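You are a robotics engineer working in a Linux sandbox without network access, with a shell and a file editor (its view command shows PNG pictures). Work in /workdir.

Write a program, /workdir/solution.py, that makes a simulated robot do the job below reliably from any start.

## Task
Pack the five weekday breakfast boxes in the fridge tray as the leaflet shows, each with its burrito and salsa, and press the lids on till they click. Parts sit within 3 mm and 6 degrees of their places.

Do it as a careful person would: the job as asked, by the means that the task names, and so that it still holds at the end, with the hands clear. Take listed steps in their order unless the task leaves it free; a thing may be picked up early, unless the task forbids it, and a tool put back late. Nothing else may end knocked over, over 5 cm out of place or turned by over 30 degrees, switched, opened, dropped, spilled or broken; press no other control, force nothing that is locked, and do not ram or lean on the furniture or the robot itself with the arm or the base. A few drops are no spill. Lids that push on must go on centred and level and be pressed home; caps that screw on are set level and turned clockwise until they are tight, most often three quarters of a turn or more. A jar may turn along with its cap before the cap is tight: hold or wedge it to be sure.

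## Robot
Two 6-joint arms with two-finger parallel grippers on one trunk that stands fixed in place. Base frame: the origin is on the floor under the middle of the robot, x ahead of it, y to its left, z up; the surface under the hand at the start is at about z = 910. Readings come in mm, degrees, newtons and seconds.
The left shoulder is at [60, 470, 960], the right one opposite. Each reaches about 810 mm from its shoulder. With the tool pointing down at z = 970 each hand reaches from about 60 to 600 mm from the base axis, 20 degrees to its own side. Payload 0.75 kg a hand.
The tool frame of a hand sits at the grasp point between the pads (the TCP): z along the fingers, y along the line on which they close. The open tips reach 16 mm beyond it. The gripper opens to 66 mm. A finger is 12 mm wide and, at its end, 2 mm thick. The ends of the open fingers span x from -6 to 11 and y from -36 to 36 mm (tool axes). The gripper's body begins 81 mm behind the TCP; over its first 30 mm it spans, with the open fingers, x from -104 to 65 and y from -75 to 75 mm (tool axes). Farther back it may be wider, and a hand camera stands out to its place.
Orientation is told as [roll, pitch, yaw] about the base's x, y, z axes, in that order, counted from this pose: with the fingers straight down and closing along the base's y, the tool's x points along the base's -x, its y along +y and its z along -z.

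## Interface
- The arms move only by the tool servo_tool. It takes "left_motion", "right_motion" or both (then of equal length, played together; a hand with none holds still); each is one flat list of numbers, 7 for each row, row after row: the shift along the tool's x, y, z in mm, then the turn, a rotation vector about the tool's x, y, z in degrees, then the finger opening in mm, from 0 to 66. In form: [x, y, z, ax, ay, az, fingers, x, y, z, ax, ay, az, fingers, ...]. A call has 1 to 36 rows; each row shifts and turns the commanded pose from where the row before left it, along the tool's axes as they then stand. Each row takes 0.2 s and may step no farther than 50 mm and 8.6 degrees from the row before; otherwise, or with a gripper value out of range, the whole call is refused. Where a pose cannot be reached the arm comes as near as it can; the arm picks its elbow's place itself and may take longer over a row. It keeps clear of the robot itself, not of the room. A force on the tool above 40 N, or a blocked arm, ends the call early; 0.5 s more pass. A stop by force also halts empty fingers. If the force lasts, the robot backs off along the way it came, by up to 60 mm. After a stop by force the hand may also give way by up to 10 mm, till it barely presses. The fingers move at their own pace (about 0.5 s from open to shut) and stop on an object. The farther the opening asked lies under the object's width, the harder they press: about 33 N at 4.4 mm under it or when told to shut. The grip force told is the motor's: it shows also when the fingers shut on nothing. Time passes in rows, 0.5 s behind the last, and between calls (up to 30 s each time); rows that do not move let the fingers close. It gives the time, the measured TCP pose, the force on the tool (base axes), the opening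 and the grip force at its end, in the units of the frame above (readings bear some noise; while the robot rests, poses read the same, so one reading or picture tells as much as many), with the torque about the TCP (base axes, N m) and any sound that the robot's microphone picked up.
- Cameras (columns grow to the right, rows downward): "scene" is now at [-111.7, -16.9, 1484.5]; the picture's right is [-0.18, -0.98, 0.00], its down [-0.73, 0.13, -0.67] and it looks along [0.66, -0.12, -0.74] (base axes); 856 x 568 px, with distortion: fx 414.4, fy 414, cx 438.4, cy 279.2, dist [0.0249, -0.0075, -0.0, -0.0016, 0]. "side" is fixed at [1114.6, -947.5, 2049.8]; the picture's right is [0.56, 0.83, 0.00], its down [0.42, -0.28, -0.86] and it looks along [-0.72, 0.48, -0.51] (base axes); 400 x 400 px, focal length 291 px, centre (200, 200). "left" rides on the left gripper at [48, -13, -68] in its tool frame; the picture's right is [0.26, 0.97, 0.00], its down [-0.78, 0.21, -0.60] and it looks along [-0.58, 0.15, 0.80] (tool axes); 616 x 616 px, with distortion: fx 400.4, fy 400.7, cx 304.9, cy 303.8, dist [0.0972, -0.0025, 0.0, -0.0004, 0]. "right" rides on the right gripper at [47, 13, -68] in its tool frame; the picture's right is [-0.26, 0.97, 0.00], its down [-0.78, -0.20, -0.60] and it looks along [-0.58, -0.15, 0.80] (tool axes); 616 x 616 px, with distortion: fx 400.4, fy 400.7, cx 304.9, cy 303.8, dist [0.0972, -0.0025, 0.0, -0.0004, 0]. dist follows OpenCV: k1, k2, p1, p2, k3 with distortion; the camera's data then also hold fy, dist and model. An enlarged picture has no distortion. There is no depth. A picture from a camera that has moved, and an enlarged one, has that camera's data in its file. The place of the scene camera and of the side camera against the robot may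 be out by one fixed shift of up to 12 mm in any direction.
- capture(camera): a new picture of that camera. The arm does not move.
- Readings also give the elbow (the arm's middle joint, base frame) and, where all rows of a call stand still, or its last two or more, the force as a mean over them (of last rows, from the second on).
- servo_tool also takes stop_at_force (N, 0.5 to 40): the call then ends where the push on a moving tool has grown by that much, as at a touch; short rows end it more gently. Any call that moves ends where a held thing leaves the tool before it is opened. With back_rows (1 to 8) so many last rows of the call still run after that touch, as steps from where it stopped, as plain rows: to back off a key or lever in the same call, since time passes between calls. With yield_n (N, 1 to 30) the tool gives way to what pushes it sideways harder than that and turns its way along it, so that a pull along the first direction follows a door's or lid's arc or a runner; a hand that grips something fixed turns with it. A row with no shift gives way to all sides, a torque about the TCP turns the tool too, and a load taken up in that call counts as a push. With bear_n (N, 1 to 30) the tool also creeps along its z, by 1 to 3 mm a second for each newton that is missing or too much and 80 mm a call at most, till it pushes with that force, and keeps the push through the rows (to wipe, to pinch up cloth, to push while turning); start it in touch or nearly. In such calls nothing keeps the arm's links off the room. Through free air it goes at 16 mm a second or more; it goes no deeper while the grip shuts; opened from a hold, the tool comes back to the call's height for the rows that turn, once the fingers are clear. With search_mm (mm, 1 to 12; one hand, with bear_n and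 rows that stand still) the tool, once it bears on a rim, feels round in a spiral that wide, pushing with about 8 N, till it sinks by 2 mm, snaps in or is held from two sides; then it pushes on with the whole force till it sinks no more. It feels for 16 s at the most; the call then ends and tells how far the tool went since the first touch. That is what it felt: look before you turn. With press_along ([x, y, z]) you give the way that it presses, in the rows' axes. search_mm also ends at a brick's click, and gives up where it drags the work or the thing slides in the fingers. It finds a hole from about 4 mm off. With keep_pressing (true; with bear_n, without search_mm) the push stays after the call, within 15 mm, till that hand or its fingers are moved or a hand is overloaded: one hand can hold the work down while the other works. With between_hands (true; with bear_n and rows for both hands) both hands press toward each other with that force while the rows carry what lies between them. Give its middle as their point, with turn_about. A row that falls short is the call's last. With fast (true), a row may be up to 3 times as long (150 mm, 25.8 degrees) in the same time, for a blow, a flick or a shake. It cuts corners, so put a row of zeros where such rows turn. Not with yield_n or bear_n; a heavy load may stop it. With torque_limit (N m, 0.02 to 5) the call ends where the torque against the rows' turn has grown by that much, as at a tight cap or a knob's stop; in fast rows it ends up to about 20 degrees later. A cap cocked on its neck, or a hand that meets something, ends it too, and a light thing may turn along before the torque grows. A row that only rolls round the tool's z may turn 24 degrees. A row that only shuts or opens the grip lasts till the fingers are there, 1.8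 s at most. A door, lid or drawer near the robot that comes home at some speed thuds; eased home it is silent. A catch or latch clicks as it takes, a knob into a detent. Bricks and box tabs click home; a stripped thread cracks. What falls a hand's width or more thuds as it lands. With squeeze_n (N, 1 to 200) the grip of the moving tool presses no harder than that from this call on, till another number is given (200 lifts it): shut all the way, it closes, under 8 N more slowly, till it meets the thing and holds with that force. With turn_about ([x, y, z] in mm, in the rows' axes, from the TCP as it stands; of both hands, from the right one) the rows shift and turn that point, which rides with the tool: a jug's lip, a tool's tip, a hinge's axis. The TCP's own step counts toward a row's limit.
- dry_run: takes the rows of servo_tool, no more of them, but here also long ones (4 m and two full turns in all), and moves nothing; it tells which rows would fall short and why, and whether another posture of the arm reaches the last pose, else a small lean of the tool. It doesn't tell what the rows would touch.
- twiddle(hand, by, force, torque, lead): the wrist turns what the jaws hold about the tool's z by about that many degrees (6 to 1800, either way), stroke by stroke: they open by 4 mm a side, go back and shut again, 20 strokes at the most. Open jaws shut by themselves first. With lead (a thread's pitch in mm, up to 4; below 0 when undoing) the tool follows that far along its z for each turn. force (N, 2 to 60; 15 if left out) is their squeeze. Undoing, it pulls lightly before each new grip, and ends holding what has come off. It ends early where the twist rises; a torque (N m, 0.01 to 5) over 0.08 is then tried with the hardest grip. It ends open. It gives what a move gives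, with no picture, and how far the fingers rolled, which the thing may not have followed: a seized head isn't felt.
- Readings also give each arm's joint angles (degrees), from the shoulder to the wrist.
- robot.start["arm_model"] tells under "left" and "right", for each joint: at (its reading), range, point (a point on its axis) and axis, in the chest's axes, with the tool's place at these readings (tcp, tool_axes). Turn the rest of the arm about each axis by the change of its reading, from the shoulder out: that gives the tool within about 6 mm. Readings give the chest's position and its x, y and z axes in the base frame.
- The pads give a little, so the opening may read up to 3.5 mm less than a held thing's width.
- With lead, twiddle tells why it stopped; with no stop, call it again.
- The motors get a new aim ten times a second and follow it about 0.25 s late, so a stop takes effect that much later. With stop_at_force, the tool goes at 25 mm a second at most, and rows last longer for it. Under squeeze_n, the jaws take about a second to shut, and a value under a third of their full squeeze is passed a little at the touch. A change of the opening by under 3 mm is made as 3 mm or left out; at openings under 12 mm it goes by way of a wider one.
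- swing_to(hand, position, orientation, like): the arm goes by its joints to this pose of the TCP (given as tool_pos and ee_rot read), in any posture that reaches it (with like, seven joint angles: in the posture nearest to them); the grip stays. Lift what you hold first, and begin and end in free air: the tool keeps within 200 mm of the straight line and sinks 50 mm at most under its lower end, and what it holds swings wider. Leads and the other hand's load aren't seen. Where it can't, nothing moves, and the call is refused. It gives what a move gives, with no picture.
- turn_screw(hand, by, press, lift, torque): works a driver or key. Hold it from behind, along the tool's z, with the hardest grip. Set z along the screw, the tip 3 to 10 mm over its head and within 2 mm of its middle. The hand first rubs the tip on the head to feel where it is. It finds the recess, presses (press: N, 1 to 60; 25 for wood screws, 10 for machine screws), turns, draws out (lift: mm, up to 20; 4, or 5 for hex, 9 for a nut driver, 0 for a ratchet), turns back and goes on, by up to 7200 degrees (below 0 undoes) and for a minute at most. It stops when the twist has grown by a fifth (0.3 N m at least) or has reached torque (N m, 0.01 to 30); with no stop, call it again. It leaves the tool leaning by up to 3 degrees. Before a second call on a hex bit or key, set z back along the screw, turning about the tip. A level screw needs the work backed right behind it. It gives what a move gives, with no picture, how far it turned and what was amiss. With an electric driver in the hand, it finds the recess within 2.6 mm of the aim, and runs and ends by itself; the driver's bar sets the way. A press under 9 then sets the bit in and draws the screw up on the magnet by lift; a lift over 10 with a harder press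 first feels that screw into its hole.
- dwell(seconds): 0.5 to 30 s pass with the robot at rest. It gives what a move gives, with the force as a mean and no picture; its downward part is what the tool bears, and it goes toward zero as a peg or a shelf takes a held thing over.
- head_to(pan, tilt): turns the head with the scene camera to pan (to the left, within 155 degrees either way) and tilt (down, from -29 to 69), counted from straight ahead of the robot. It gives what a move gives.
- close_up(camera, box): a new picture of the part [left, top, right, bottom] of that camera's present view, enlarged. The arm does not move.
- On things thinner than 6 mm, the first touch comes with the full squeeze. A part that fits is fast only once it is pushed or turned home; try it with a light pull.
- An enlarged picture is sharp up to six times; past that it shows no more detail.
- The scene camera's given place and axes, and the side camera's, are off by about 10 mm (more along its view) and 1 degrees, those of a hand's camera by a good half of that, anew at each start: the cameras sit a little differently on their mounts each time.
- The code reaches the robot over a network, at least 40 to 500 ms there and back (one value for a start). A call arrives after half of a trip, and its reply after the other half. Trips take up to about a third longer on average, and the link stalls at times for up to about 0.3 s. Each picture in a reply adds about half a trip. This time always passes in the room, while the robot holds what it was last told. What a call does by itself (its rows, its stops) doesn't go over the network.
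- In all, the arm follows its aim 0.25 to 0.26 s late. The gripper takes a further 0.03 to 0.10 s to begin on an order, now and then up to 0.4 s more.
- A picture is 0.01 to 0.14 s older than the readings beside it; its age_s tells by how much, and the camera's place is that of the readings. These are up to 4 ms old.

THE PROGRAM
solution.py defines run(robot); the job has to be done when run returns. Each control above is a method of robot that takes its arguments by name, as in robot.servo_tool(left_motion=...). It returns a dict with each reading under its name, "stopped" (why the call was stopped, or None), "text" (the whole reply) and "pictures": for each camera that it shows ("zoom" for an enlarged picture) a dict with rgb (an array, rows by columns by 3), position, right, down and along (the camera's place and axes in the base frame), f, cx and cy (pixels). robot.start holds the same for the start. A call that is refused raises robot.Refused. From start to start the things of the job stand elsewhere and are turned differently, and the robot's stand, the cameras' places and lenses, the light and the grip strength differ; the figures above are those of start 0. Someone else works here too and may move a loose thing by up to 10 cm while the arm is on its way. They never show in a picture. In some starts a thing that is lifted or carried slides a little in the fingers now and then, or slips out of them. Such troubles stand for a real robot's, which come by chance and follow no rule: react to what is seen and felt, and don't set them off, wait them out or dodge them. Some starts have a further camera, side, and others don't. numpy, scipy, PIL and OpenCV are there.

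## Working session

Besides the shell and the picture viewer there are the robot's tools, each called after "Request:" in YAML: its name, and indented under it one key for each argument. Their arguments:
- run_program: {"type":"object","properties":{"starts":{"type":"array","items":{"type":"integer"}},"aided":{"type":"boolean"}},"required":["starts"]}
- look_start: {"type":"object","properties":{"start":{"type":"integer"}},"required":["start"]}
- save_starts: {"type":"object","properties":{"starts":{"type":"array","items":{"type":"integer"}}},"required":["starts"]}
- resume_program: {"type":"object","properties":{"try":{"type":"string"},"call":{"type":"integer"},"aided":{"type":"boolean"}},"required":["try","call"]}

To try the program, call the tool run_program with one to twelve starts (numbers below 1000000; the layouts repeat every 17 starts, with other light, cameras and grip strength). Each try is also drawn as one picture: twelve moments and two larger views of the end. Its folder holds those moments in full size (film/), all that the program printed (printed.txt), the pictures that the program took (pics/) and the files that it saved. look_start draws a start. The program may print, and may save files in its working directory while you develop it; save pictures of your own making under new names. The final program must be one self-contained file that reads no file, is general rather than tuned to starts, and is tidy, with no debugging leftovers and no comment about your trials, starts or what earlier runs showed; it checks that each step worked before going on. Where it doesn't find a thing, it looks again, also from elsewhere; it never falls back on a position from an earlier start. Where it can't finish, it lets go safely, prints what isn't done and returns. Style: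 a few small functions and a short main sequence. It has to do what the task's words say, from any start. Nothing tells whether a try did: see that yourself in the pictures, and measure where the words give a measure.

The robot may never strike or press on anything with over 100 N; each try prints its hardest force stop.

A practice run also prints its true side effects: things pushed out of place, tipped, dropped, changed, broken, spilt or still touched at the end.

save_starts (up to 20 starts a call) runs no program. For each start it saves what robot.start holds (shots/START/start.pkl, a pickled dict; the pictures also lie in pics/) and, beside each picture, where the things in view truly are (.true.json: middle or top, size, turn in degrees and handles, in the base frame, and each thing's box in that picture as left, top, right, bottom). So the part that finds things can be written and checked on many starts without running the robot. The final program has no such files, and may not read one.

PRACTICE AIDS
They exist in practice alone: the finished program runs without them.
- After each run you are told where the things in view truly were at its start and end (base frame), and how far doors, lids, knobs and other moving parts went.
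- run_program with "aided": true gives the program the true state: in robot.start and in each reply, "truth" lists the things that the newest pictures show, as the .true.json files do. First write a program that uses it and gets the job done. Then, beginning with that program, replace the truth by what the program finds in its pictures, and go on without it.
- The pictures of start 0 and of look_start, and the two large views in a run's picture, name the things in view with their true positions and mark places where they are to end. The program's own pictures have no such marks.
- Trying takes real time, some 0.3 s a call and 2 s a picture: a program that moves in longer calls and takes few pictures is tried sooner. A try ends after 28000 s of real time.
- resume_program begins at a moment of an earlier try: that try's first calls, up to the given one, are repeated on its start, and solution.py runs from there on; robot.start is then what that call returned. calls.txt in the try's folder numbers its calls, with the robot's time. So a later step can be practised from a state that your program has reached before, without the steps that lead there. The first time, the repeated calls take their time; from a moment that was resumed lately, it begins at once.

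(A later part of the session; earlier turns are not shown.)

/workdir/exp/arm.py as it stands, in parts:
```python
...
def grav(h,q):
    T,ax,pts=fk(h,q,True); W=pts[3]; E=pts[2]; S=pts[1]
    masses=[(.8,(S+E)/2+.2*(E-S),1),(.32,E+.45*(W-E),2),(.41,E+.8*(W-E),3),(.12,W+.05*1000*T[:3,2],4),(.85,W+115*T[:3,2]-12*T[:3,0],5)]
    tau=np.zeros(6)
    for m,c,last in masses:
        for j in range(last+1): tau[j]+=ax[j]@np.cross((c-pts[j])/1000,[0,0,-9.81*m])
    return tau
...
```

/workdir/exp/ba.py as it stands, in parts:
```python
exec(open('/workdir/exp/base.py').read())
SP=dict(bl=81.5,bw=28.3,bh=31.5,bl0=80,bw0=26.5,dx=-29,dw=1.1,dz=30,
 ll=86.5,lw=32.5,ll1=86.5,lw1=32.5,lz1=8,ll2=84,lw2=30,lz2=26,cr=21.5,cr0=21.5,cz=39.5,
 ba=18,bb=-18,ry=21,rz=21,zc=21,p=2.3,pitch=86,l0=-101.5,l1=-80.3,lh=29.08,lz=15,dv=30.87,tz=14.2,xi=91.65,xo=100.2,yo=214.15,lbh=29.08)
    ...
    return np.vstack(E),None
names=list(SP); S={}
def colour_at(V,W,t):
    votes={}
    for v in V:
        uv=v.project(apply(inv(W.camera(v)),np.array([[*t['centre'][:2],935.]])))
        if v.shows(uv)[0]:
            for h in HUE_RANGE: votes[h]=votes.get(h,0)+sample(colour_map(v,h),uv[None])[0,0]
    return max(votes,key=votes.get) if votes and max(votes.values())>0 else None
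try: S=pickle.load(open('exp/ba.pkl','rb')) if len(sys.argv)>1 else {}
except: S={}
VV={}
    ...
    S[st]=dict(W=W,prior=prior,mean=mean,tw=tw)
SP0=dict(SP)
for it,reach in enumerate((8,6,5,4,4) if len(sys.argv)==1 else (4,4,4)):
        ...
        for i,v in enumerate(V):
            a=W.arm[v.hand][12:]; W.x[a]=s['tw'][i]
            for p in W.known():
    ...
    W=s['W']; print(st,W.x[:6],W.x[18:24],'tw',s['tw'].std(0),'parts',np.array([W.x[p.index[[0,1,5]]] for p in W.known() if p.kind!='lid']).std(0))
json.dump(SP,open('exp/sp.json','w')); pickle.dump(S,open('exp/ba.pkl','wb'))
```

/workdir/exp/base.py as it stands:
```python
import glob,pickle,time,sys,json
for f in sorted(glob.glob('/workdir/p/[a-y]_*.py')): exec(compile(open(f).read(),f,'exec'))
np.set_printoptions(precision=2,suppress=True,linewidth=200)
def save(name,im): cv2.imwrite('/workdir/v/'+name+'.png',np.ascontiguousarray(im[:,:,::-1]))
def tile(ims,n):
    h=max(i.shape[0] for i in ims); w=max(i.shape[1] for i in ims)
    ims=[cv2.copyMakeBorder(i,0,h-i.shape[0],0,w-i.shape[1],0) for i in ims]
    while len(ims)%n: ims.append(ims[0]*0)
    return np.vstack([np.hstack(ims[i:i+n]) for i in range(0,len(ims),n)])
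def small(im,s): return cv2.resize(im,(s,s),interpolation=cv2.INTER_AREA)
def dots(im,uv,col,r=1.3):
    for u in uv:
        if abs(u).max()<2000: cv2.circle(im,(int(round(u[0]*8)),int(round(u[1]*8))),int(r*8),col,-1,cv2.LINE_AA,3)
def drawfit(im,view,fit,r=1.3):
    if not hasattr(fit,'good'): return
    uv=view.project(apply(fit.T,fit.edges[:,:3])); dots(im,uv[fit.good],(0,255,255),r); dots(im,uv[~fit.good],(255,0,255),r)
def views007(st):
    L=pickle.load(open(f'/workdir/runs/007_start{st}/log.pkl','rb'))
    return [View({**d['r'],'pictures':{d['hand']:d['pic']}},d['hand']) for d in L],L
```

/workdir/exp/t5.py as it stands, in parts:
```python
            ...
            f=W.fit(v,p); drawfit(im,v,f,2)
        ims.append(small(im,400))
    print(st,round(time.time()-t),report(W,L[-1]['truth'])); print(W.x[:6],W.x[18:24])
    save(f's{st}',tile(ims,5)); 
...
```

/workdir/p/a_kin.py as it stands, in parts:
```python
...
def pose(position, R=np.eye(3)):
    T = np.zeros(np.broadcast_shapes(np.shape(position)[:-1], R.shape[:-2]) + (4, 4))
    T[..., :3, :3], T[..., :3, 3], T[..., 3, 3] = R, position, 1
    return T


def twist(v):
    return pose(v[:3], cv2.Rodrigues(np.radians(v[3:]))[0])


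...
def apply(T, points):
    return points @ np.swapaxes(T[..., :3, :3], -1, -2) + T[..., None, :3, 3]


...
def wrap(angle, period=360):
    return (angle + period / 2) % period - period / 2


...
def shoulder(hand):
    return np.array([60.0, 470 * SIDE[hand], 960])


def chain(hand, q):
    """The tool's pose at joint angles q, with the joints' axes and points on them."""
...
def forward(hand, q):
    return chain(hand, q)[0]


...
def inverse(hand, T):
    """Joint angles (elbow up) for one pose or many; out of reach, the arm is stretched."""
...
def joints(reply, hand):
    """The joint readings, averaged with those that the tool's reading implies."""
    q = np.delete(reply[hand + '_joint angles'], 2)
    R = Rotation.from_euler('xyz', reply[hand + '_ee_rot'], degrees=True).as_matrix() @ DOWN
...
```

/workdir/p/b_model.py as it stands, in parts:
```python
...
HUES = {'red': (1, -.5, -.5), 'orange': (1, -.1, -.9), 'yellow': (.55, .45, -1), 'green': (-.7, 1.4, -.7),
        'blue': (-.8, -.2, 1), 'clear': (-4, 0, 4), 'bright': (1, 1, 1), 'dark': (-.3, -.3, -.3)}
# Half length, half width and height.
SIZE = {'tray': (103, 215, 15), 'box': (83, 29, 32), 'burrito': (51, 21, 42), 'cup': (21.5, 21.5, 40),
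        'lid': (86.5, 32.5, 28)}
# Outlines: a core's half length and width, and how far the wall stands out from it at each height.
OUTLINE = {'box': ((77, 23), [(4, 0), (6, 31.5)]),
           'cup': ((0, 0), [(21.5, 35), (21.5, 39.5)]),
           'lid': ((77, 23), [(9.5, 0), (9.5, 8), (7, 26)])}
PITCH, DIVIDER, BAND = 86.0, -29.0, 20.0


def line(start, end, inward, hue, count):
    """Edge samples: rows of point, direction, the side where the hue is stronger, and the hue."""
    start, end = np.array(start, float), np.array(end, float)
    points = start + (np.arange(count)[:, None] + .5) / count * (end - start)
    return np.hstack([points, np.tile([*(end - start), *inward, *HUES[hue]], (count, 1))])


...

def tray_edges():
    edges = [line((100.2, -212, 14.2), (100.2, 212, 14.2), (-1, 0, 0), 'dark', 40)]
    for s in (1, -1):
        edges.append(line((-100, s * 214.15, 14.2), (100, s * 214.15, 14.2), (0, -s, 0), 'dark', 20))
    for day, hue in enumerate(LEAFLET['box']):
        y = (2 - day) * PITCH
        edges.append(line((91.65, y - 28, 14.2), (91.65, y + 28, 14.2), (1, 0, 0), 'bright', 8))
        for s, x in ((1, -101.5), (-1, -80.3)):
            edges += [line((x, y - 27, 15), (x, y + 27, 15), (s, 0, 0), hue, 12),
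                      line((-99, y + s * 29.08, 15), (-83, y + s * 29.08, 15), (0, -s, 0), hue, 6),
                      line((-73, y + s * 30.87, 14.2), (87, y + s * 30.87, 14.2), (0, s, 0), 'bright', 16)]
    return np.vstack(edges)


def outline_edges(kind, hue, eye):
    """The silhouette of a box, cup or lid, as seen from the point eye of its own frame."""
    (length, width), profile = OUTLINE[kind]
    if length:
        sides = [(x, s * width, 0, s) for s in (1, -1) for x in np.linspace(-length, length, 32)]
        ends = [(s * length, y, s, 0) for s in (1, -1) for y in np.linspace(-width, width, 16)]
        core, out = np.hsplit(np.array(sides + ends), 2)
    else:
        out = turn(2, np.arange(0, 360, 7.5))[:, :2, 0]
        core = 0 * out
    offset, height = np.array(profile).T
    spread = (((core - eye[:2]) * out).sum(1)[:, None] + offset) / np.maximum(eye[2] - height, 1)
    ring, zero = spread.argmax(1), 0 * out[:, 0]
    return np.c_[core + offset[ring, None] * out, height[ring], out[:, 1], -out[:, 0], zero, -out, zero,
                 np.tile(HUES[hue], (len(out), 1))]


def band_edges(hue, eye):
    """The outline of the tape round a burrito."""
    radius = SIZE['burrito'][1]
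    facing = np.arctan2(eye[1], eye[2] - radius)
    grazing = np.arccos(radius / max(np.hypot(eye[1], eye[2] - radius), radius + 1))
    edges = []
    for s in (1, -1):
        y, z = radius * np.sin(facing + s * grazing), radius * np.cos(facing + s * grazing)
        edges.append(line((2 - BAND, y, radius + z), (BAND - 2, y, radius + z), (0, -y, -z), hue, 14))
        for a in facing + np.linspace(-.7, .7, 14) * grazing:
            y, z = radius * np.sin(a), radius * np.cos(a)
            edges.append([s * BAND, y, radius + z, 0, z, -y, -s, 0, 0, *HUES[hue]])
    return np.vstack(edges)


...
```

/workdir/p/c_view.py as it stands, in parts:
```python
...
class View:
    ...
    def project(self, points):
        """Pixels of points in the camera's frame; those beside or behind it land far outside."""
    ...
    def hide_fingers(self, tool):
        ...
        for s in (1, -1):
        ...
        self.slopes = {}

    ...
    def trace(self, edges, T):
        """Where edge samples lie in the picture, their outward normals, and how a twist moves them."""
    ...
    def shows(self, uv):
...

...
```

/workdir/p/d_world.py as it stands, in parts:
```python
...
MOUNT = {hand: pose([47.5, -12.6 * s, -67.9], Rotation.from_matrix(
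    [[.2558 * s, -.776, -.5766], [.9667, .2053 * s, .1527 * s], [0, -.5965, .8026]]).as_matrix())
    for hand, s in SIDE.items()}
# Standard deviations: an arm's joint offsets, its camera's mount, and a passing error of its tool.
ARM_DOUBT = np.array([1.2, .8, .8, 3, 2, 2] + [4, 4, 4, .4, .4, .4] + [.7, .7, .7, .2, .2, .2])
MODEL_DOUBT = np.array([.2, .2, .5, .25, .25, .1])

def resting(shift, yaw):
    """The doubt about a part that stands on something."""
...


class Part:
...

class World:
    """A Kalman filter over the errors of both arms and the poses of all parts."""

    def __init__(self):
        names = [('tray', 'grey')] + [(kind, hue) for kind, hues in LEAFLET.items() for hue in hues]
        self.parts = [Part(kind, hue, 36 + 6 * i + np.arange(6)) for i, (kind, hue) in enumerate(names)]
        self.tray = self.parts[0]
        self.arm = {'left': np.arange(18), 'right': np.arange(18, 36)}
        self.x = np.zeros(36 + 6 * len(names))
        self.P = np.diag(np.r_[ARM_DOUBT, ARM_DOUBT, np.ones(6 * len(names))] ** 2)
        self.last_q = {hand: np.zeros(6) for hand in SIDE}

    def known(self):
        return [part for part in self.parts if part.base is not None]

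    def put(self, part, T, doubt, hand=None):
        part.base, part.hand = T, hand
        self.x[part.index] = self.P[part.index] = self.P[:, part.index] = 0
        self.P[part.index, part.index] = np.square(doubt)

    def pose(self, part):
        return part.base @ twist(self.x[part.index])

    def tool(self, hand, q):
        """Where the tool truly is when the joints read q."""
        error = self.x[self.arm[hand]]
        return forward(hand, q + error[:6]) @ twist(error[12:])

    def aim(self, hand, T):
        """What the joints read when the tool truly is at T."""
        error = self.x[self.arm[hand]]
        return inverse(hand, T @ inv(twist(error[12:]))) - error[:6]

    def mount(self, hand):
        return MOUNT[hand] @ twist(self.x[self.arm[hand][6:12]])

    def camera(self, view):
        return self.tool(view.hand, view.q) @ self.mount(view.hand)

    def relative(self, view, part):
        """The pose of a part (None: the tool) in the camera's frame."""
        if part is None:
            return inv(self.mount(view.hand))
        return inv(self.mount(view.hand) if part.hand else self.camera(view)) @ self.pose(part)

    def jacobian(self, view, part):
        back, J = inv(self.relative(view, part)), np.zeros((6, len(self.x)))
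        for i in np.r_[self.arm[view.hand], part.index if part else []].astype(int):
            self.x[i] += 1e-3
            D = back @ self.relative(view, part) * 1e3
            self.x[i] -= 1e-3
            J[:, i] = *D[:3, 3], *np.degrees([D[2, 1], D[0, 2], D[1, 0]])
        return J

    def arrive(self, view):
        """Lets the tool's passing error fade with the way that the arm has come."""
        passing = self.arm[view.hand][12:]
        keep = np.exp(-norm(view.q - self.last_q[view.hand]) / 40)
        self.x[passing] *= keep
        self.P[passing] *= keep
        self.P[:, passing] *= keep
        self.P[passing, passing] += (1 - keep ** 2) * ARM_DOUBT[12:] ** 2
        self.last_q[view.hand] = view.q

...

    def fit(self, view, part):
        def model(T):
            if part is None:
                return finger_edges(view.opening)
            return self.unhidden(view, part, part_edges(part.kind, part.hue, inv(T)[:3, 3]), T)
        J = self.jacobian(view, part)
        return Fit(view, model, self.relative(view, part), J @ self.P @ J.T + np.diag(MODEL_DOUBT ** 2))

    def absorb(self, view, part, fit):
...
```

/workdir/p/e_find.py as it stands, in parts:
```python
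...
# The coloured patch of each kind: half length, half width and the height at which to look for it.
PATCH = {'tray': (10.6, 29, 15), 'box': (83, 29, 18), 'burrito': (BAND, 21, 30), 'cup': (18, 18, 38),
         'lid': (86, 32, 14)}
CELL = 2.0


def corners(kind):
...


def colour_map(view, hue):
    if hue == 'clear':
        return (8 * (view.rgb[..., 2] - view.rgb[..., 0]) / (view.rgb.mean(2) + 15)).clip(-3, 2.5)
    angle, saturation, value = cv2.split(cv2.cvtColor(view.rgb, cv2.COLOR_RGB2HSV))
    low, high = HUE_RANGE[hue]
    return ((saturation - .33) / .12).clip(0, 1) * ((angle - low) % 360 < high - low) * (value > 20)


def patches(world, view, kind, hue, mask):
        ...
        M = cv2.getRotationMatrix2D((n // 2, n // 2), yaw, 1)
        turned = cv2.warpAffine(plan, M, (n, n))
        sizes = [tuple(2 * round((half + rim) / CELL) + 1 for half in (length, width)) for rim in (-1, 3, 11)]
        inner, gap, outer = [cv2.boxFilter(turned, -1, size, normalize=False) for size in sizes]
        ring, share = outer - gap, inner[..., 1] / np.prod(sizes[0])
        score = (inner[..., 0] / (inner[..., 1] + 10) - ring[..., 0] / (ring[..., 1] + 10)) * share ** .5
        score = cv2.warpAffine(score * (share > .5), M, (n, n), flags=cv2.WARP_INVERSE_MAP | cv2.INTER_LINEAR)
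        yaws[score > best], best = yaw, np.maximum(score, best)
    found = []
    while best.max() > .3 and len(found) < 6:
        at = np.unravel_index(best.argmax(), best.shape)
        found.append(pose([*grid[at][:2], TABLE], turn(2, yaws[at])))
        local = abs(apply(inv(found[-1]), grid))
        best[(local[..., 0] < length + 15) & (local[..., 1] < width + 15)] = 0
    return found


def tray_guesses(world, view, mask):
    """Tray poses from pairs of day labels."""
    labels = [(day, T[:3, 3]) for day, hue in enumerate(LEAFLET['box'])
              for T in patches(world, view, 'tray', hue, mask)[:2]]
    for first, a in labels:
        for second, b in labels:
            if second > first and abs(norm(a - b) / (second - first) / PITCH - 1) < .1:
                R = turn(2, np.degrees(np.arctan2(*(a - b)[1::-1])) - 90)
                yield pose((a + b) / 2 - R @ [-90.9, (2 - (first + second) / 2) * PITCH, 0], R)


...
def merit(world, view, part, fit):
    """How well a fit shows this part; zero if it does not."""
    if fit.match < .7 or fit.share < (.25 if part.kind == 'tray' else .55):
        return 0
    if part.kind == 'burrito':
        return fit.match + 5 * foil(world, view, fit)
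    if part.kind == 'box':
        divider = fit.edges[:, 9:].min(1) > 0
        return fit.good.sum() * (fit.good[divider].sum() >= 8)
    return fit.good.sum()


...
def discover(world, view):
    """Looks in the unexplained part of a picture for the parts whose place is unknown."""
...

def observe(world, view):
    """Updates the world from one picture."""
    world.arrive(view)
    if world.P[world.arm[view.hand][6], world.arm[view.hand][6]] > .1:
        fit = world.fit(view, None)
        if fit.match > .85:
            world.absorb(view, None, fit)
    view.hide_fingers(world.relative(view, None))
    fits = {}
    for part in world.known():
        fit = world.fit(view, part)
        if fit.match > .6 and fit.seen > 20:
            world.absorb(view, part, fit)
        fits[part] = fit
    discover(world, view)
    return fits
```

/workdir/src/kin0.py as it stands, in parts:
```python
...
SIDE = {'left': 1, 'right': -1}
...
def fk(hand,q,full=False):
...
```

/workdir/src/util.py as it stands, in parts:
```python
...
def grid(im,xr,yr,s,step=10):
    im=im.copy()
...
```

```bash
cd /workdir && python3 - <<'E'
s=open('exp/ba.py').read()
s=s.replace("names=list(SP); S={}","""names=list(SP); S={}
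exec(open('exp/arm.py').read().split("def grav")[1].split("def diff")[0].join(['def grav','']).replace('fk(h,q,True)','chain(h,q)'))
def tool(self,hand,q):
    e=self.x[self.arm[hand]]; ex=e[18:] if len(e)>18 else np.zeros(14); g=grav(hand,q)
    T,ax,pts=chain(hand,q+e[:6]+np.r_[0,ex[6:8]*(g[1:3]-[7.4,4.5]),ex[8:10]*g[3:5],0])
    T[:3,3]+=ex[:3]+ex[3]*(pts[2]-pts[1])/306+ex[4]*(pts[3]-pts[2])/300+ex[5]*T[:3,2]
    B=pose(shoulder(hand)); T=B@twist(np.r_[0,0,0,ex[10:12],0])@inv(B)@T
    return T@twist(np.r_[ex[12:14],0,0,0,0])@twist(e[12:18])
World.tool=tool
EX=np.array([3,3,3,3,3,3,.2,.2,.5,.5,.3,.3,2,2])""")
s=s.replace("SP0=dict(SP)","""for s in S.values():
    W=s['W']
    if len(W.x)==162:
        W.x=np.r_[W.x,np.zeros(28)]; s['mean']=np.r_[s['mean'],np.zeros(28)]; s['prior']=np.r_[s['prior'],EX**2,EX**2]
        W.arm['left']=np.r_[W.arm['left'],162+np.arange(14)]; W.arm['right']=np.r_[W.arm['right'],176+np.arange(14)]
""").replace("a=W.arm[v.hand][12:]","a=W.arm[v.hand][12:18]").replace("pickle.dump(S,open('exp/ba.pkl','wb'))","pickle.dump(S,open('exp/ba2.pkl','wb'))\nfor s in S.values(): print(s['W'].x[162:176]); print(s['W'].x[176:])")
open('exp/ba2.py','w').write(s)
E
time python3 exp/ba2.py 1
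```

```text
0 {'tray': (0.93, 0.17), 'box': (0.89, 0.19), 'burrito': (0.84, 0.42), 'cup': (0.76, 0.44), 'lid': (0.8, 0.27)}
1 {'tray': (0.94, 0.14), 'box': (0.91, 0.16), 'burrito': (0.84, 0.39), 'cup': (0.8, 0.36), 'lid': (0.83, 0.24)}
2 {'tray': (0.94, 0.14), 'box': (0.91, 0.15), 'burrito': (0.84, 0.38), 'cup': (0.83, 0.32), 'lid': (0.84, 0.22)}
bl=82.97(0.07) bw=28.95(0.04) bh=30.97(0.25) bl0=79.74(0.15) bw0=26.33(0.08) dx=-31.01(0.06) dw=1.55(0.06) dz=27.66(0.29) ll=86.05(0.31) lw=30.06(0.17) ll1=86.54(0.18) lw1=32.60(0.07) lz1=9.11(0.46) ll2=82.55(0.18) lw2=28.39(0.13) lz2=26.87(0.40) cr=21.30(0.06) cr0=21.17(0.07) cz=39.82(0.22) ba=16.80(0.13) bb=-16.64(0.13) ry=20.60(0.04) rz=21.13(0.14) zc=21.28(0.22) p=2.73(0.03) pitch=86.04(0.04) l0=-99.50(0.16) l1=-78.37(0.16) lh=29.07(0.04) lz=15.59(0.21) dv=30.99(0.03) tz=14.97(0.22) xi=93.58(0.23) xo=101.91(0.25) yo=214.79(0.18) lbh=29.08(3.00)
0 [-1.19 -0.17  0.1   3.46  0.18 -0.02] [-0.49  0.16  0.31  2.45 -2.25 -0.37] tw [0.33 0.21 0.3  0.06 0.08 0.07] parts [0.16 0.25 0.11]
1 [ 0.01 -0.19  0.53 -0.72  1.24 -3.26] [ 1.04  0.2  -0.23 -3.16  0.5  -1.79] tw [0.21 0.3  0.19 0.06 0.05 0.03] parts [0.17 0.16 0.13]
4 [ 0.12  0.06 -0.03  0.1  -1.06  2.62] [ 0.89  0.45 -0.81 -3.14  2.12 -0.28] tw [0.18 0.36 0.26 0.06 0.05 0.04] parts [0.14 0.17 0.12]
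9 [ 0.82 -0.26  0.13 -2.53 -2.51 -2.28] [-0.    0.1   0.07  0.22 -0.79  0.48] tw [0.24 0.15 0.22 0.04 0.06 0.06] parts [0.15 0.2  0.1 ]
12 [ 0.44 -0.17 -0.16  0.04 -1.36 -0.07] [ 0.01  0.11 -0.51 -0.5   3.14 -0.86] tw [0.27 0.4  0.31 0.06 0.05 0.06] parts [0.14 0.24 0.14]
16 [-0.75 -0.08 -0.01  2.19  0.17 -1.68] [-0.07 -0.14  0.02  0.48 -0.58  0.25] tw [0.2  0.14 0.19 0.05 0.05 0.05] parts [0.14 0.19 0.12]
[ 0.65  1.95  0.46 -0.53  0.64 -0.55 -0.01  0.   -0.1  -0.07 -0.19 -0.03 -0.03  0.17]
[-4.46 -1.63  2.34 -0.19 -0.96 -0.31 -0.02 -0.14 -0.44 -0.1  -0.12 -0.31  0.28  0.62]
[ 5.02 -1.03  0.97  0.46  0.68 -0.13 -0.01  0.02 -0.11  0.04 -0.13  0.03  0.71  0.16]
[ 0.44  1.9   1.16  0.14  0.2  -0.36 -0.01 -0.1   0.07 -0.04 -0.32 -0.08  1.36 -0.13]
[-2.98  1.4   0.44 -0.41  0.01 -0.39 -0.01 -0.03 -0.04 -0.03 -0.01 -0.09  0.26  0.33]
[ 2.95  2.34  1.31 -0.95  0.54  0.37 -0.01  0.05  0.13 -0.15 -0.29 -0.01  0.23  0.06]
[-6.78 -1.53  0.07 -0.71 -0.08 -1.03 -0.03  0.04 -0.17 -0.05 -0.04  0.07 -0.27  0.29]
[-2.65 -0.12  0.45  0.28  0.46 -1.05  0.01 -0.01 -0.07 -0.14 -0.25 -0.17  0.73  0.7 ]
[-5.58  0.99 -0.83 -0.16 -0.68 -0.25  0.03 -0.02  0.08  0.05 -0.05  0.07  1.05 -0.94]
[ 6.37 -1.17  0.98 -0.38  1.22  0.14  0.01  0.11 -0.03 -0.14  0.01  0.12  0.41  0.14]
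[-0.51  1.29  0.58 -0.62  0.82 -0.78 -0.    0.01 -0.01 -0.06 -0.13  0.08  0.82  0.07]
[-1.01 -0.41 -0.06  0.09 -0.87 -1.08 -0.01 -0.04  0.09 -0.05 -0.1   0.08  1.08  0.49]
real	2m15.557s
user	3m1.098s
sys	0m4.607s
```

```bash
cd /workdir
cat > /tmp/a.py <<'E'
exec(open('/workdir/exp/base.py').read())
exec(open('exp/arm.py').read().split("def grav")[1].split("def diff")[0].join(['def grav','']).replace('fk(h,q,True)','chain(h,q)'))
for st in (0,1,4,9,12,16):
    L=pickle.load(open(f'runs/007_start{st}/log.pkl','rb')); rows=[]; prev={}
    for d in L:
        h=d['hand']; c=inverse(h,d['cmd']); q=joints(d['r'],h); q0=joints(d['r0'],h)
        if h in prev: rows.append((wrap(q-c),np.sign(c-prev[h])*(abs(c-prev[h])>3),grav(h,q),q-q0,h))
        prev[h]=c
    e,s,g,cr=[np.array([r[i] for r in rows]) for i in range(4)]; out=[]
    for j in range(6):
        m=s[:,j]!=0; A=np.c_[g[m,j],-s[m,j],-s[m,j]*abs(g[m,j])]; x=np.linalg.solve(A.T@A+np.diag([1e-3,1e-3,.3]),A.T@e[m,j]); out.append('%.2f %.2f %.2f (%.2f)'%(*x,(A@x-e[m,j]).std()))
    print(st,' | '.join(out),abs(cr).max(0))
print(L[0]['r']['left_joint angles'],L[0]['r']['left_tool_pos'],L[0]['r']['text']); print(abs(g).max(0))
E
python3 /tmp/a.py
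```

```text
0 0.00 0.09 0.00 (0.28) | 0.13 0.25 0.06 (0.11) | 0.11 0.24 0.03 (0.16) | 1.08 -0.95 1.61 (0.98) | -0.23 0.22 0.18 (0.15) | -1.28 0.64 -0.02 (1.16) [0.08 0.34 0.78 0.1  0.28 0.76]
1 0.00 0.13 0.00 (0.25) | 0.15 0.18 0.07 (0.09) | 0.07 -0.29 0.14 (0.16) | 1.02 -0.84 1.60 (1.06) | 0.08 0.18 0.02 (0.13) | -1.42 0.69 -0.01 (1.21) [0.03 0.22 0.44 0.37 0.25 0.22]
4 0.00 0.10 0.00 (0.25) | 0.15 -0.05 0.11 (0.08) | 0.09 -0.32 0.16 (0.17) | 1.03 -0.94 1.55 (1.07) | 0.32 0.23 -0.21 (0.17) | 0.58 0.74 -0.02 (1.18) [0.08 0.12 0.22 0.33 0.15 0.24]
9 0.00 0.12 0.00 (0.22) | 0.14 0.13 0.08 (0.09) | 0.11 0.67 -0.07 (0.15) | 1.11 -0.85 1.36 (0.87) | -0.01 0.13 0.12 (0.11) | 1.82 0.57 -0.02 (1.03) [0.12 0.1  0.26 0.2  0.13 0.46]
12 0.00 0.16 0.00 (0.24) | 0.14 -0.13 0.11 (0.12) | 0.11 -0.56 0.21 (0.18) | 0.98 -0.77 1.41 (0.89) | -0.22 0.17 0.23 (0.20) | -1.02 0.61 -0.02 (1.09) [0.08 0.41 0.43 0.17 0.17 0.2 ]
16 0.00 0.12 0.00 (0.25) | 0.15 0.15 0.08 (0.08) | 0.08 -0.83 0.27 (0.14) | 1.01 -0.86 1.59 (0.88) | 0.24 0.18 0.04 (0.15) | 2.03 0.57 -0.02 (1.02) [0.15 0.2  0.19 0.36 0.2  0.2 ]
[15.6, -22.6, 0.0, 104.2, -3.8, 63.7, -173.7] [400.4, 387.3, 1139.9] t: 7.3
left_tool_pos: [400.4, 387.3, 1139.9]
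left_ee_rot: [-0.2, 34.9, 170.0]
left_ft_force: [3.0, 0.2, -0.6]
left_mean force: [1.79, -0.6, 0.35]
left_moment: [0.02, -0.18, 0.01]
left_opening: 66.1
left_grip_force: 0.0
left_joint angles: [15.6, -22.6, 0.0, 104.2, -3.8, 63.7, -173.7]
left_elbow: [2.1, 486.0, 1259.9]
right_tool_pos: [353.3, -469.2, 1144.0]
right_ee_rot: [0.0, 0.9, 0.0]
right_ft_force: [4.8, 0.6, 2.2]
right_mean force: [4.63, 0.32, 2.12]
right_moment: [-0.04, -0.12, -0.02]
right_opening: 66.1
right_grip_force: 0.1
right_joint angles: [0.1, -9.9, 0.0, 84.9, 0.0, 106.0, 0.0]
right_elbow: [67.1, -469.9, 1266.0]
left joints allow a turn about the tool's z of: [0.0, -350.0]
chest position: [-0.1, -0.1, 960.0]
chest axes: [[1.0, 0.0, 0.0], [0.0, 1.0, 0.0], [0.0, 0.0, 1.0]]
head pan, tilt: [-1.7, 37.4]
[0.   9.94 4.92 0.6  0.76 0.  ]
```

```bash
cd /workdir && df -h . | tail -1; du -sh runs; ls runs/007_start0/pics | head -4; ls runs/007_start0/pics | wc -l; head -5 runs/007_start0/calls.txt | cut -c1-300
python3 - <<'E'
import re
s=open('p/b_model.py').read()
a=s.index("# Half length, half width and height."); b=s.index("def line(")
s=s[:a]+'''# Half length, half width and height.
SIZE = {'tray': (103.5, 215, 15), 'box': (83, 29, 32), 'burrito': (51, 20.6, 42.3), 'cup': (21.3, 21.3, 40),
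        'lid': (86.5, 32.5, 28)}
# Outlines: a core's half length and width, and how far the wall stands out from it at each height.
OUTLINE = {'box': ((77, 23), [(3.1, 0), (5.95, 31)]),
           'cup': ((0, 0), [(21.2, 35), (21.3, 39.8)]),
           'lid': ((77, 23), [(8.5, 0), (9.55, 9), (5.45, 26.9)])}
PITCH, LABELS, DIVIDER, BAND = 86.0, (-99.5, -78.4), -31.0, 16.7


'''+s[b:]
a=s.index("def tray_edges"); b=s.index("def outline_edges")
s=s[:a]+'''def tray_edges(eye):
    edges = [line((101.9, -212, 15), (101.9, 212, 15), (-1, 0, 0), 'dark', 40)]
    edges += [line((-100, s * 214.8, 15), (100, s * 214.8, 15), (0, -s, 0), 'dark', 20)
              for s in (1, -1) if s * eye[1] < 214]
    for day, hue in enumerate(LEAFLET['box']):
        y = (2 - day) * PITCH
        edges.append(line((93.6, y - 28, 15), (93.6, y + 28, 15), (1, 0, 0), 'bright', 8))
        for s, x in zip((1, -1), LABELS):
            edges += [line((x, y - 27, 15.5), (x, y + 27, 15.5), (s, 0, 0), hue, 12),
                      line((-97, y + s * 29.07, 15.5), (-81, y + s * 29.07, 15.5), (0, -s, 0), hue, 6),
                      line((-71, y + s * 31, 15), (89, y + s * 31, 15), (0, s, 0), 'bright', 16)]
    return np.vstack(edges)


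'''+s[b:]
a=s.index("def band_edges")
s=s[:a]+'''def burrito_edges(hue, eye):
    """The outline of the tape round a burrito, whose section is a well-rounded square."""
    a = np.radians(np.arange(-178, 180, 4))
    radius = (abs(np.sin(a)) ** 2.73 + abs(np.cos(a)) ** 2.73) ** (-1 / 2.73)
    y, z = 20.6 * radius * np.sin(a), 21.2 + 21.1 * radius * np.cos(a)
    spread = (y - eye[1]) / np.maximum(eye[2] - z, 1)
    first, last = spread.argmin(), spread.argmax()
    sides = [line((-15, y[i], z[i]), (15, y[i], z[i]), (0, -y[i], 21 - z[i]), hue, 14) for i in (first, last)]
    return np.vstack(sides + [[s * BAND, y[i], z[i], 0, y[i + 1] - y[i - 1], z[i + 1] - z[i - 1], -s, 0, 0, *HUES[hue]]
                              for s in (1, -1) for i in range(first + 4, last - 3, 2)])


def part_edges(kind, hue, eye):
    if kind == 'tray':
        return tray_edges(eye)
    if kind == 'burrito':
        return burrito_edges(hue, eye)
    divider = [line((DIVIDER + s * 1.55, -22, 27.7), (DIVIDER + s * 1.55, 22, 27.7), (-s, 0, 0), 'bright', 10)
               for s in (1, -1) if kind == 'box' and s * (eye[0] - DIVIDER) < 10]
    return np.vstack([outline_edges(kind, hue, eye)] + divider)


'''
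open('p/b_model.py','w').write(s)
s=open('p/d_world.py').read()
s=s.replace('''# Standard deviations: an arm's joint offsets, its camera's mount, and a passing error of its tool.
ARM_DOUBT = np.array([1.2, .8, .8, 3, 2, 2] + [4, 4, 4, .4, .4, .4] + [.7, .7, .7, .2, .2, .2])
''','''# An arm's errors, as standard deviations: of its joint readings, of its shoulder's place, of its
# camera's mount, and a passing error of its tool.
ARM_DOUBT = np.array([[1, .4, .5, 3, 2, 2], [4, 3, 1.5, .25, .25, .01], [4, 4, 4, .4, .4, .4],
                      [.5, .5, .5, .12, .12, .12]])
''')
a=s.index("class World"); b=s.index("    def camera(self")
s=s[:a]+'''class World:
    """A Kalman filter over the errors of both arms and the poses of all parts."""

    def __init__(self):
        names = [('tray', 'grey')] + [(kind, hue) for kind, hues in LEAFLET.items() for hue in hues]
        self.parts = [Part(kind, hue, 48 + 6 * i + np.arange(6)) for i, (kind, hue) in enumerate(names)]
        self.tray = self.parts[0]
        self.arm = dict(zip(SIDE, np.arange(48).reshape(2, 4, 6)))
        self.x = np.zeros(48 + 6 * len(names))
        self.P = np.diag(np.r_[ARM_DOUBT.flat, ARM_DOUBT.flat, np.ones(6 * len(names))] ** 2)
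        self.last_q = {hand: np.zeros(6) for hand in SIDE}

    def known(self):
        return [part for part in self.parts if part.base is not None]

    def standing(self):
        return [part for part in self.known() if part.hand is None]

    def put(self, part, T, doubt, hand=None):
        part.base, part.hand = T, hand
        self.x[part.index] = self.P[part.index] = self.P[:, part.index] = 0
        self.loosen(part, doubt)

    def loosen(self, part, doubt):
        """Allows for a move of the part: doubt is per axis, or a root of the covariance."""
        root = np.diag(doubt) if np.ndim(doubt) == 1 else doubt
        self.P[np.ix_(part.index, part.index)] += root @ root.T

    def pose(self, part):
        return part.base @ twist(self.x[part.index])

    def errors(self, hand):
        offsets, foot, _, passing = self.x[self.arm[hand]]
        return offsets, pose(shoulder(hand)) @ twist(foot) @ pose(-shoulder(hand)), twist(passing)

    def tool(self, hand, q):
        """Where the tool truly is when the joints read q."""
        offsets, foot, passing = self.errors(hand)
        return foot @ forward(hand, q + offsets) @ passing

    def aim(self, hand, T):
        """What the joints read when the tool truly is at T."""
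        offsets, foot, passing = self.errors(hand)
        return wrap(inverse(hand, inv(foot) @ T @ inv(passing)) - offsets)

    def wrist(self, hand, T):
        return wrist(hand, inv(self.errors(hand)[1]) @ T)

    def mount(self, hand):
        return MOUNT[hand] @ twist(self.x[self.arm[hand][2]])

'''+s[b:]
s=s.replace("np.r_[self.arm[view.hand], part","np.r_[self.arm[view.hand].flat, part").replace("self.arm[view.hand][12:]","self.arm[view.hand][3]").replace("ARM_DOUBT[12:]","ARM_DOUBT[3]")
s=s.replace('''    def fit(self, view, part):''','''    def spread(self, view, part):
        """The covariance of the part's pose as this camera sees it."""
        J = self.jacobian(view, part)
        return J @ self.P @ J.T

    def fit(self, view, part):''').replace('''        J = self.jacobian(view, part)
        return Fit(view, model, self.relative(view, part), J @ self.P @ J.T + np.diag(MODEL_DOUBT ** 2))''','''        return Fit(view, model, self.relative(view, part), self.spread(view, part) + np.diag(MODEL_DOUBT ** 2))''')
open('p/d_world.py','w').write(s)
s=open('p/e_find.py').read()
s=s.replace("""        return (8 * (view.rgb[..., 2] - view.rgb[..., 0]) / (view.rgb.mean(2) + 15)).clip(-3, 2.5)""","""        blueness = 8 * (view.rgb[..., 2] - view.rgb[..., 0]) / (view.rgb.mean(2) + 15)
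        return np.where(blueness < 4, blueness.clip(-3, 2.5), 0)""")
s=s.replace("R @ [-90.9,","R @ [np.mean(LABELS),").replace("'burrito': (BAND, 21, 30)","'burrito': (BAND, 21, 33)")
s=s.replace("""    found = []
    while""","""    found, best = [], best * (grid[..., 0] > COUNTER[0])
    while""").replace("CELL = 2.0","CELL = 2.0\nCOUNTER = (255, 870)")
s=s.replace("""    if part.kind == 'box':
        divider = fit.edges[:, 9:].min(1) > 0
        return fit.good.sum() * (fit.good[divider].sum() >= 8)""","""    if part.kind == 'box':
        divider = fit.edges[:, 9:].min(1) > 0
        return fit.good.sum() * (fit.good[divider].sum() >= 7)""")
a=s.index("def observe")
s=s[:a]+'''def track(world, view, part):
    """Updates a known part from a picture; if it is plainly not there, its place becomes unknown."""
    uv = view.project(apply(world.relative(view, part), corners(part.kind)))
    if part.hand not in (None, view.hand) or (uv.max(0) < 0).any() or (uv.min(0) > 616).any():
        return None
    fit = world.fit(view, part)
    if fit.seen < 20:
        return None
    if fit.match < .8 and part is not world.tray and part.hand is None:
        before = world.P.copy()
        world.loosen(part, resting(6, 4))
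        moved = world.fit(view, part)
        if moved.match > max(.75, fit.match + .15) and moved.share > .4:
            fit = moved
        else:
            world.P = before
    if fit.match > .6:
        world.absorb(view, part, fit)
    elif fit.match < .4 and fit.share > .6 and part is not world.tray and part.hand is None:
        part.base = None
    return fit


def observe(world, view):
    """Updates the world from one picture, and gives the fits of the parts that it shows."""
    world.arrive(view)
    if np.trace(world.spread(view, None)[:3, :3]) > .3:
        fit = world.fit(view, None)
        if fit.match > .85:
            world.absorb(view, None, fit)
    view.hide_fingers(world.relative(view, None))
    fits = {part: track(world, view, part) for part in world.known()}
    discover(world, view)
    return {part: fit for part, fit in fits.items() if fit and fit.match > .6}


'''
open('p/e_find.py','w').write(s)
s=open('exp/t5.py').read()
s=s.replace("print(W.x[:6],W.x[18:24])","print(W.x[:12],W.x[24:36])").replace("        ims.append(","        v.slopes={}; ims.append(")
open('exp/t5.py','w').write(s)
E
python3 exp/t5.py 0 1 4 & python3 exp/t5.py 9 12 16; wait
```

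```text
/dev/vda        252G  2.3G   79G   3% /
554M	runs
000_left.json
000_left.png
000_right.json
000_right.png
46
1 1.2 s swing_to
2 3.0 s swing_to
3 6.4 s swing_to
4 7.5 s servo_tool
5 7.9 s capture
0 61 tra[3.4,2.5,0] box[0.7,2.0,1] box[1.7,2.0,0] box[1.9,2.6,0] box[0.6,0.9,0] box[0.9,2.3,1] bur[2.9,1.8,0] bur[3.9,0.6,0] bur[2.0,0.9,1] bur[2.4,1.0,-0] bur[2.8,0.6,0] cup[3.7,1.4,0] cup[4.2,0.9,0] cup[4.9,1.0,0] cup[4.5,0.6,0] cup[4.8,1.3,0] lid(536,-461,88) lid(444,-481,90) lid(658,-408,103) lid(780,-464,100) lid(336,-565,72)
[-1.47 -0.28  0.13  3.47  0.15  0.06  1.22  1.65  0.44 -0.11  0.03  0.  ] [-0.41 -0.    0.37  2.39 -2.37 -0.6  -1.36 -1.77  1.2  -0.06 -0.31 -0.  ]
1 51 tra[-4.6,1.2,0] box[-5.3,0.7,0] MISSING orange box box[-5.1,1.6,0] box[-5.2,-0.0,1] box[-5.5,0.9,1] bur[-4.6,0.1,0] bur[-5.3,-0.3,-0] bur[-4.0,-0.6,0] bur[-3.6,-0.4,0] bur[-4.2,-0.2,1] cup[-3.1,-0.1,0] cup[-3.4,-0.1,0] cup[-3.4,-0.5,0] MISSING green cup cup[-4.1,0.6,0] lid(333,-359,81) lid(535,-327,89) lid(443,-378,91) lid(779,-378,102) MISSING clear lid
[-0.03 -0.18  0.32 -0.96  1.52 -3.03  0.71 -2.64  0.61 -0.11 -0.04  0.  ] [ 1.2  -0.16  0.17 -3.17  0.27 -1.95 -0.73  2.66  0.69 -0.34 -0.13  0.  ]
4 44 tra[-1.2,-6.8,-1] box[1.8,-5.8,-0] box[2.0,-8.2,-1] box[1.0,-8.2,-1] box[1.8,-5.0,-0] box[1.8,-6.6,-0] bur[-0.5,-5.1,-1] bur[0.5,-4.8,-1] bur[0.6,-5.0,0] bur[-2.0,-5.3,-1] bur[-1.1,-5.7,-1] cup[-2.5,-5.1,0] cup[-3.6,-5.5,0] cup[-4.1,-6.1,0] cup[-4.2,-4.8,0] cup[-5.1,-5.4,0] lid(544,-408,89) lid(324,-505,96) lid(434,-526,87) lid(636,-430,96) lid(783,-408,119)
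[ 0.59 -0.06 -0.03 -0.02 -1.1   2.74 -0.13 -2.    0.35  0.09  0.02 -0.  ] [ 0.28  0.01 -0.11 -3.02  2.01 -0.49  0.15  2.07  0.1  -0.25 -0.1   0.  ]
9 62 tra[6.0,-0.1,-0] box[6.6,1.8,0] box[6.0,1.0,-0] box[6.5,0.5,-1] MISSING green box box[6.4,2.1,-0] bur[6.5,1.1,-0] bur[6.7,1.9,1] bur[6.6,1.3,-0] bur[5.2,0.9,-0] bur[5.8,0.7,-1] cup[5.9,0.4,0] cup[6.0,0.8,0] cup[5.9,0.9,0] cup[5.2,1.8,0] cup[5.6,1.0,0] lid(339,304,84) lid(538,-408,90) lid(632,-408,90) lid(769,-430,69) lid(355,-526,96)
[ 0.86 -0.24  0.26 -3.1  -2.65 -2.45 -2.44 -1.88  0.14 -0.27  0.08 -0.  ] [-0.25  0.12  0.15  0.34 -0.88  0.37  2.51  1.94  1.52 -0.05 -0.18 -0.  ]
12 50 tra[0.4,-7.7,-1] box[5.2,-6.6,-1] MISSING orange box box[4.8,-11.5,-1] box[4.7,-5.0,-1] box[4.3,-7.3,-0] bur[1.2,-4.8,-1] bur[1.7,-4.3,-2] bur[0.7,-5.3,-1] bur[-0.5,-4.8,-1] bur[3.0,-6.4,-1] cup[-1.9,-4.4,0] cup[-2.0,-6.2,0] cup[-2.4,-4.1,0] cup[-5.0,-5.1,0] cup[-6.3,-6.7,0] lid(338,-397,86) lid(434,-389,93) lid(732,-394,78) lid(537,-330,86) MISSING clear lid
[ 1.01  0.15 -0.71 -0.06 -1.22 -0.27 -1.76  0.24 -0.1   0.02  0.18 -0.  ] [-0.76 -0.18  0.08 -0.61  2.91 -0.95  1.85 -0.16  1.43  0.08  0.22 -0.  ]
16 46 tra[1.2,-0.6,-0] box[0.8,-0.5,-0] box[1.1,-0.8,-0] box[1.6,-0.8,-0] box[-0.2,-0.3,-0] box[1.0,-0.8,-0] bur[1.0,-0.3,0] bur[0.6,-0.5,-0] MISSING red burrito bur[0.9,-0.7,-0] bur[1.1,-1.4,-0] cup[0.7,-1.3,0] cup[0.3,-0.8,0] cup[0.4,-1.2,0] cup[0.6,-0.8,0] MISSING red cup lid(336,-473,85) lid(385,-482,2) lid(538,-411,92) lid(632,-420,86) lid(773,-405,114)
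[-0.8  -0.05 -0.18  2.3   0.14 -1.86  0.53  0.68  0.2  -0.14  0.09  0.  ] [-0.18 -0.19  0.23  0.49 -0.66  0.16 -0.59 -0.74  0.54  0.09 -0.07 -0.  ]
```

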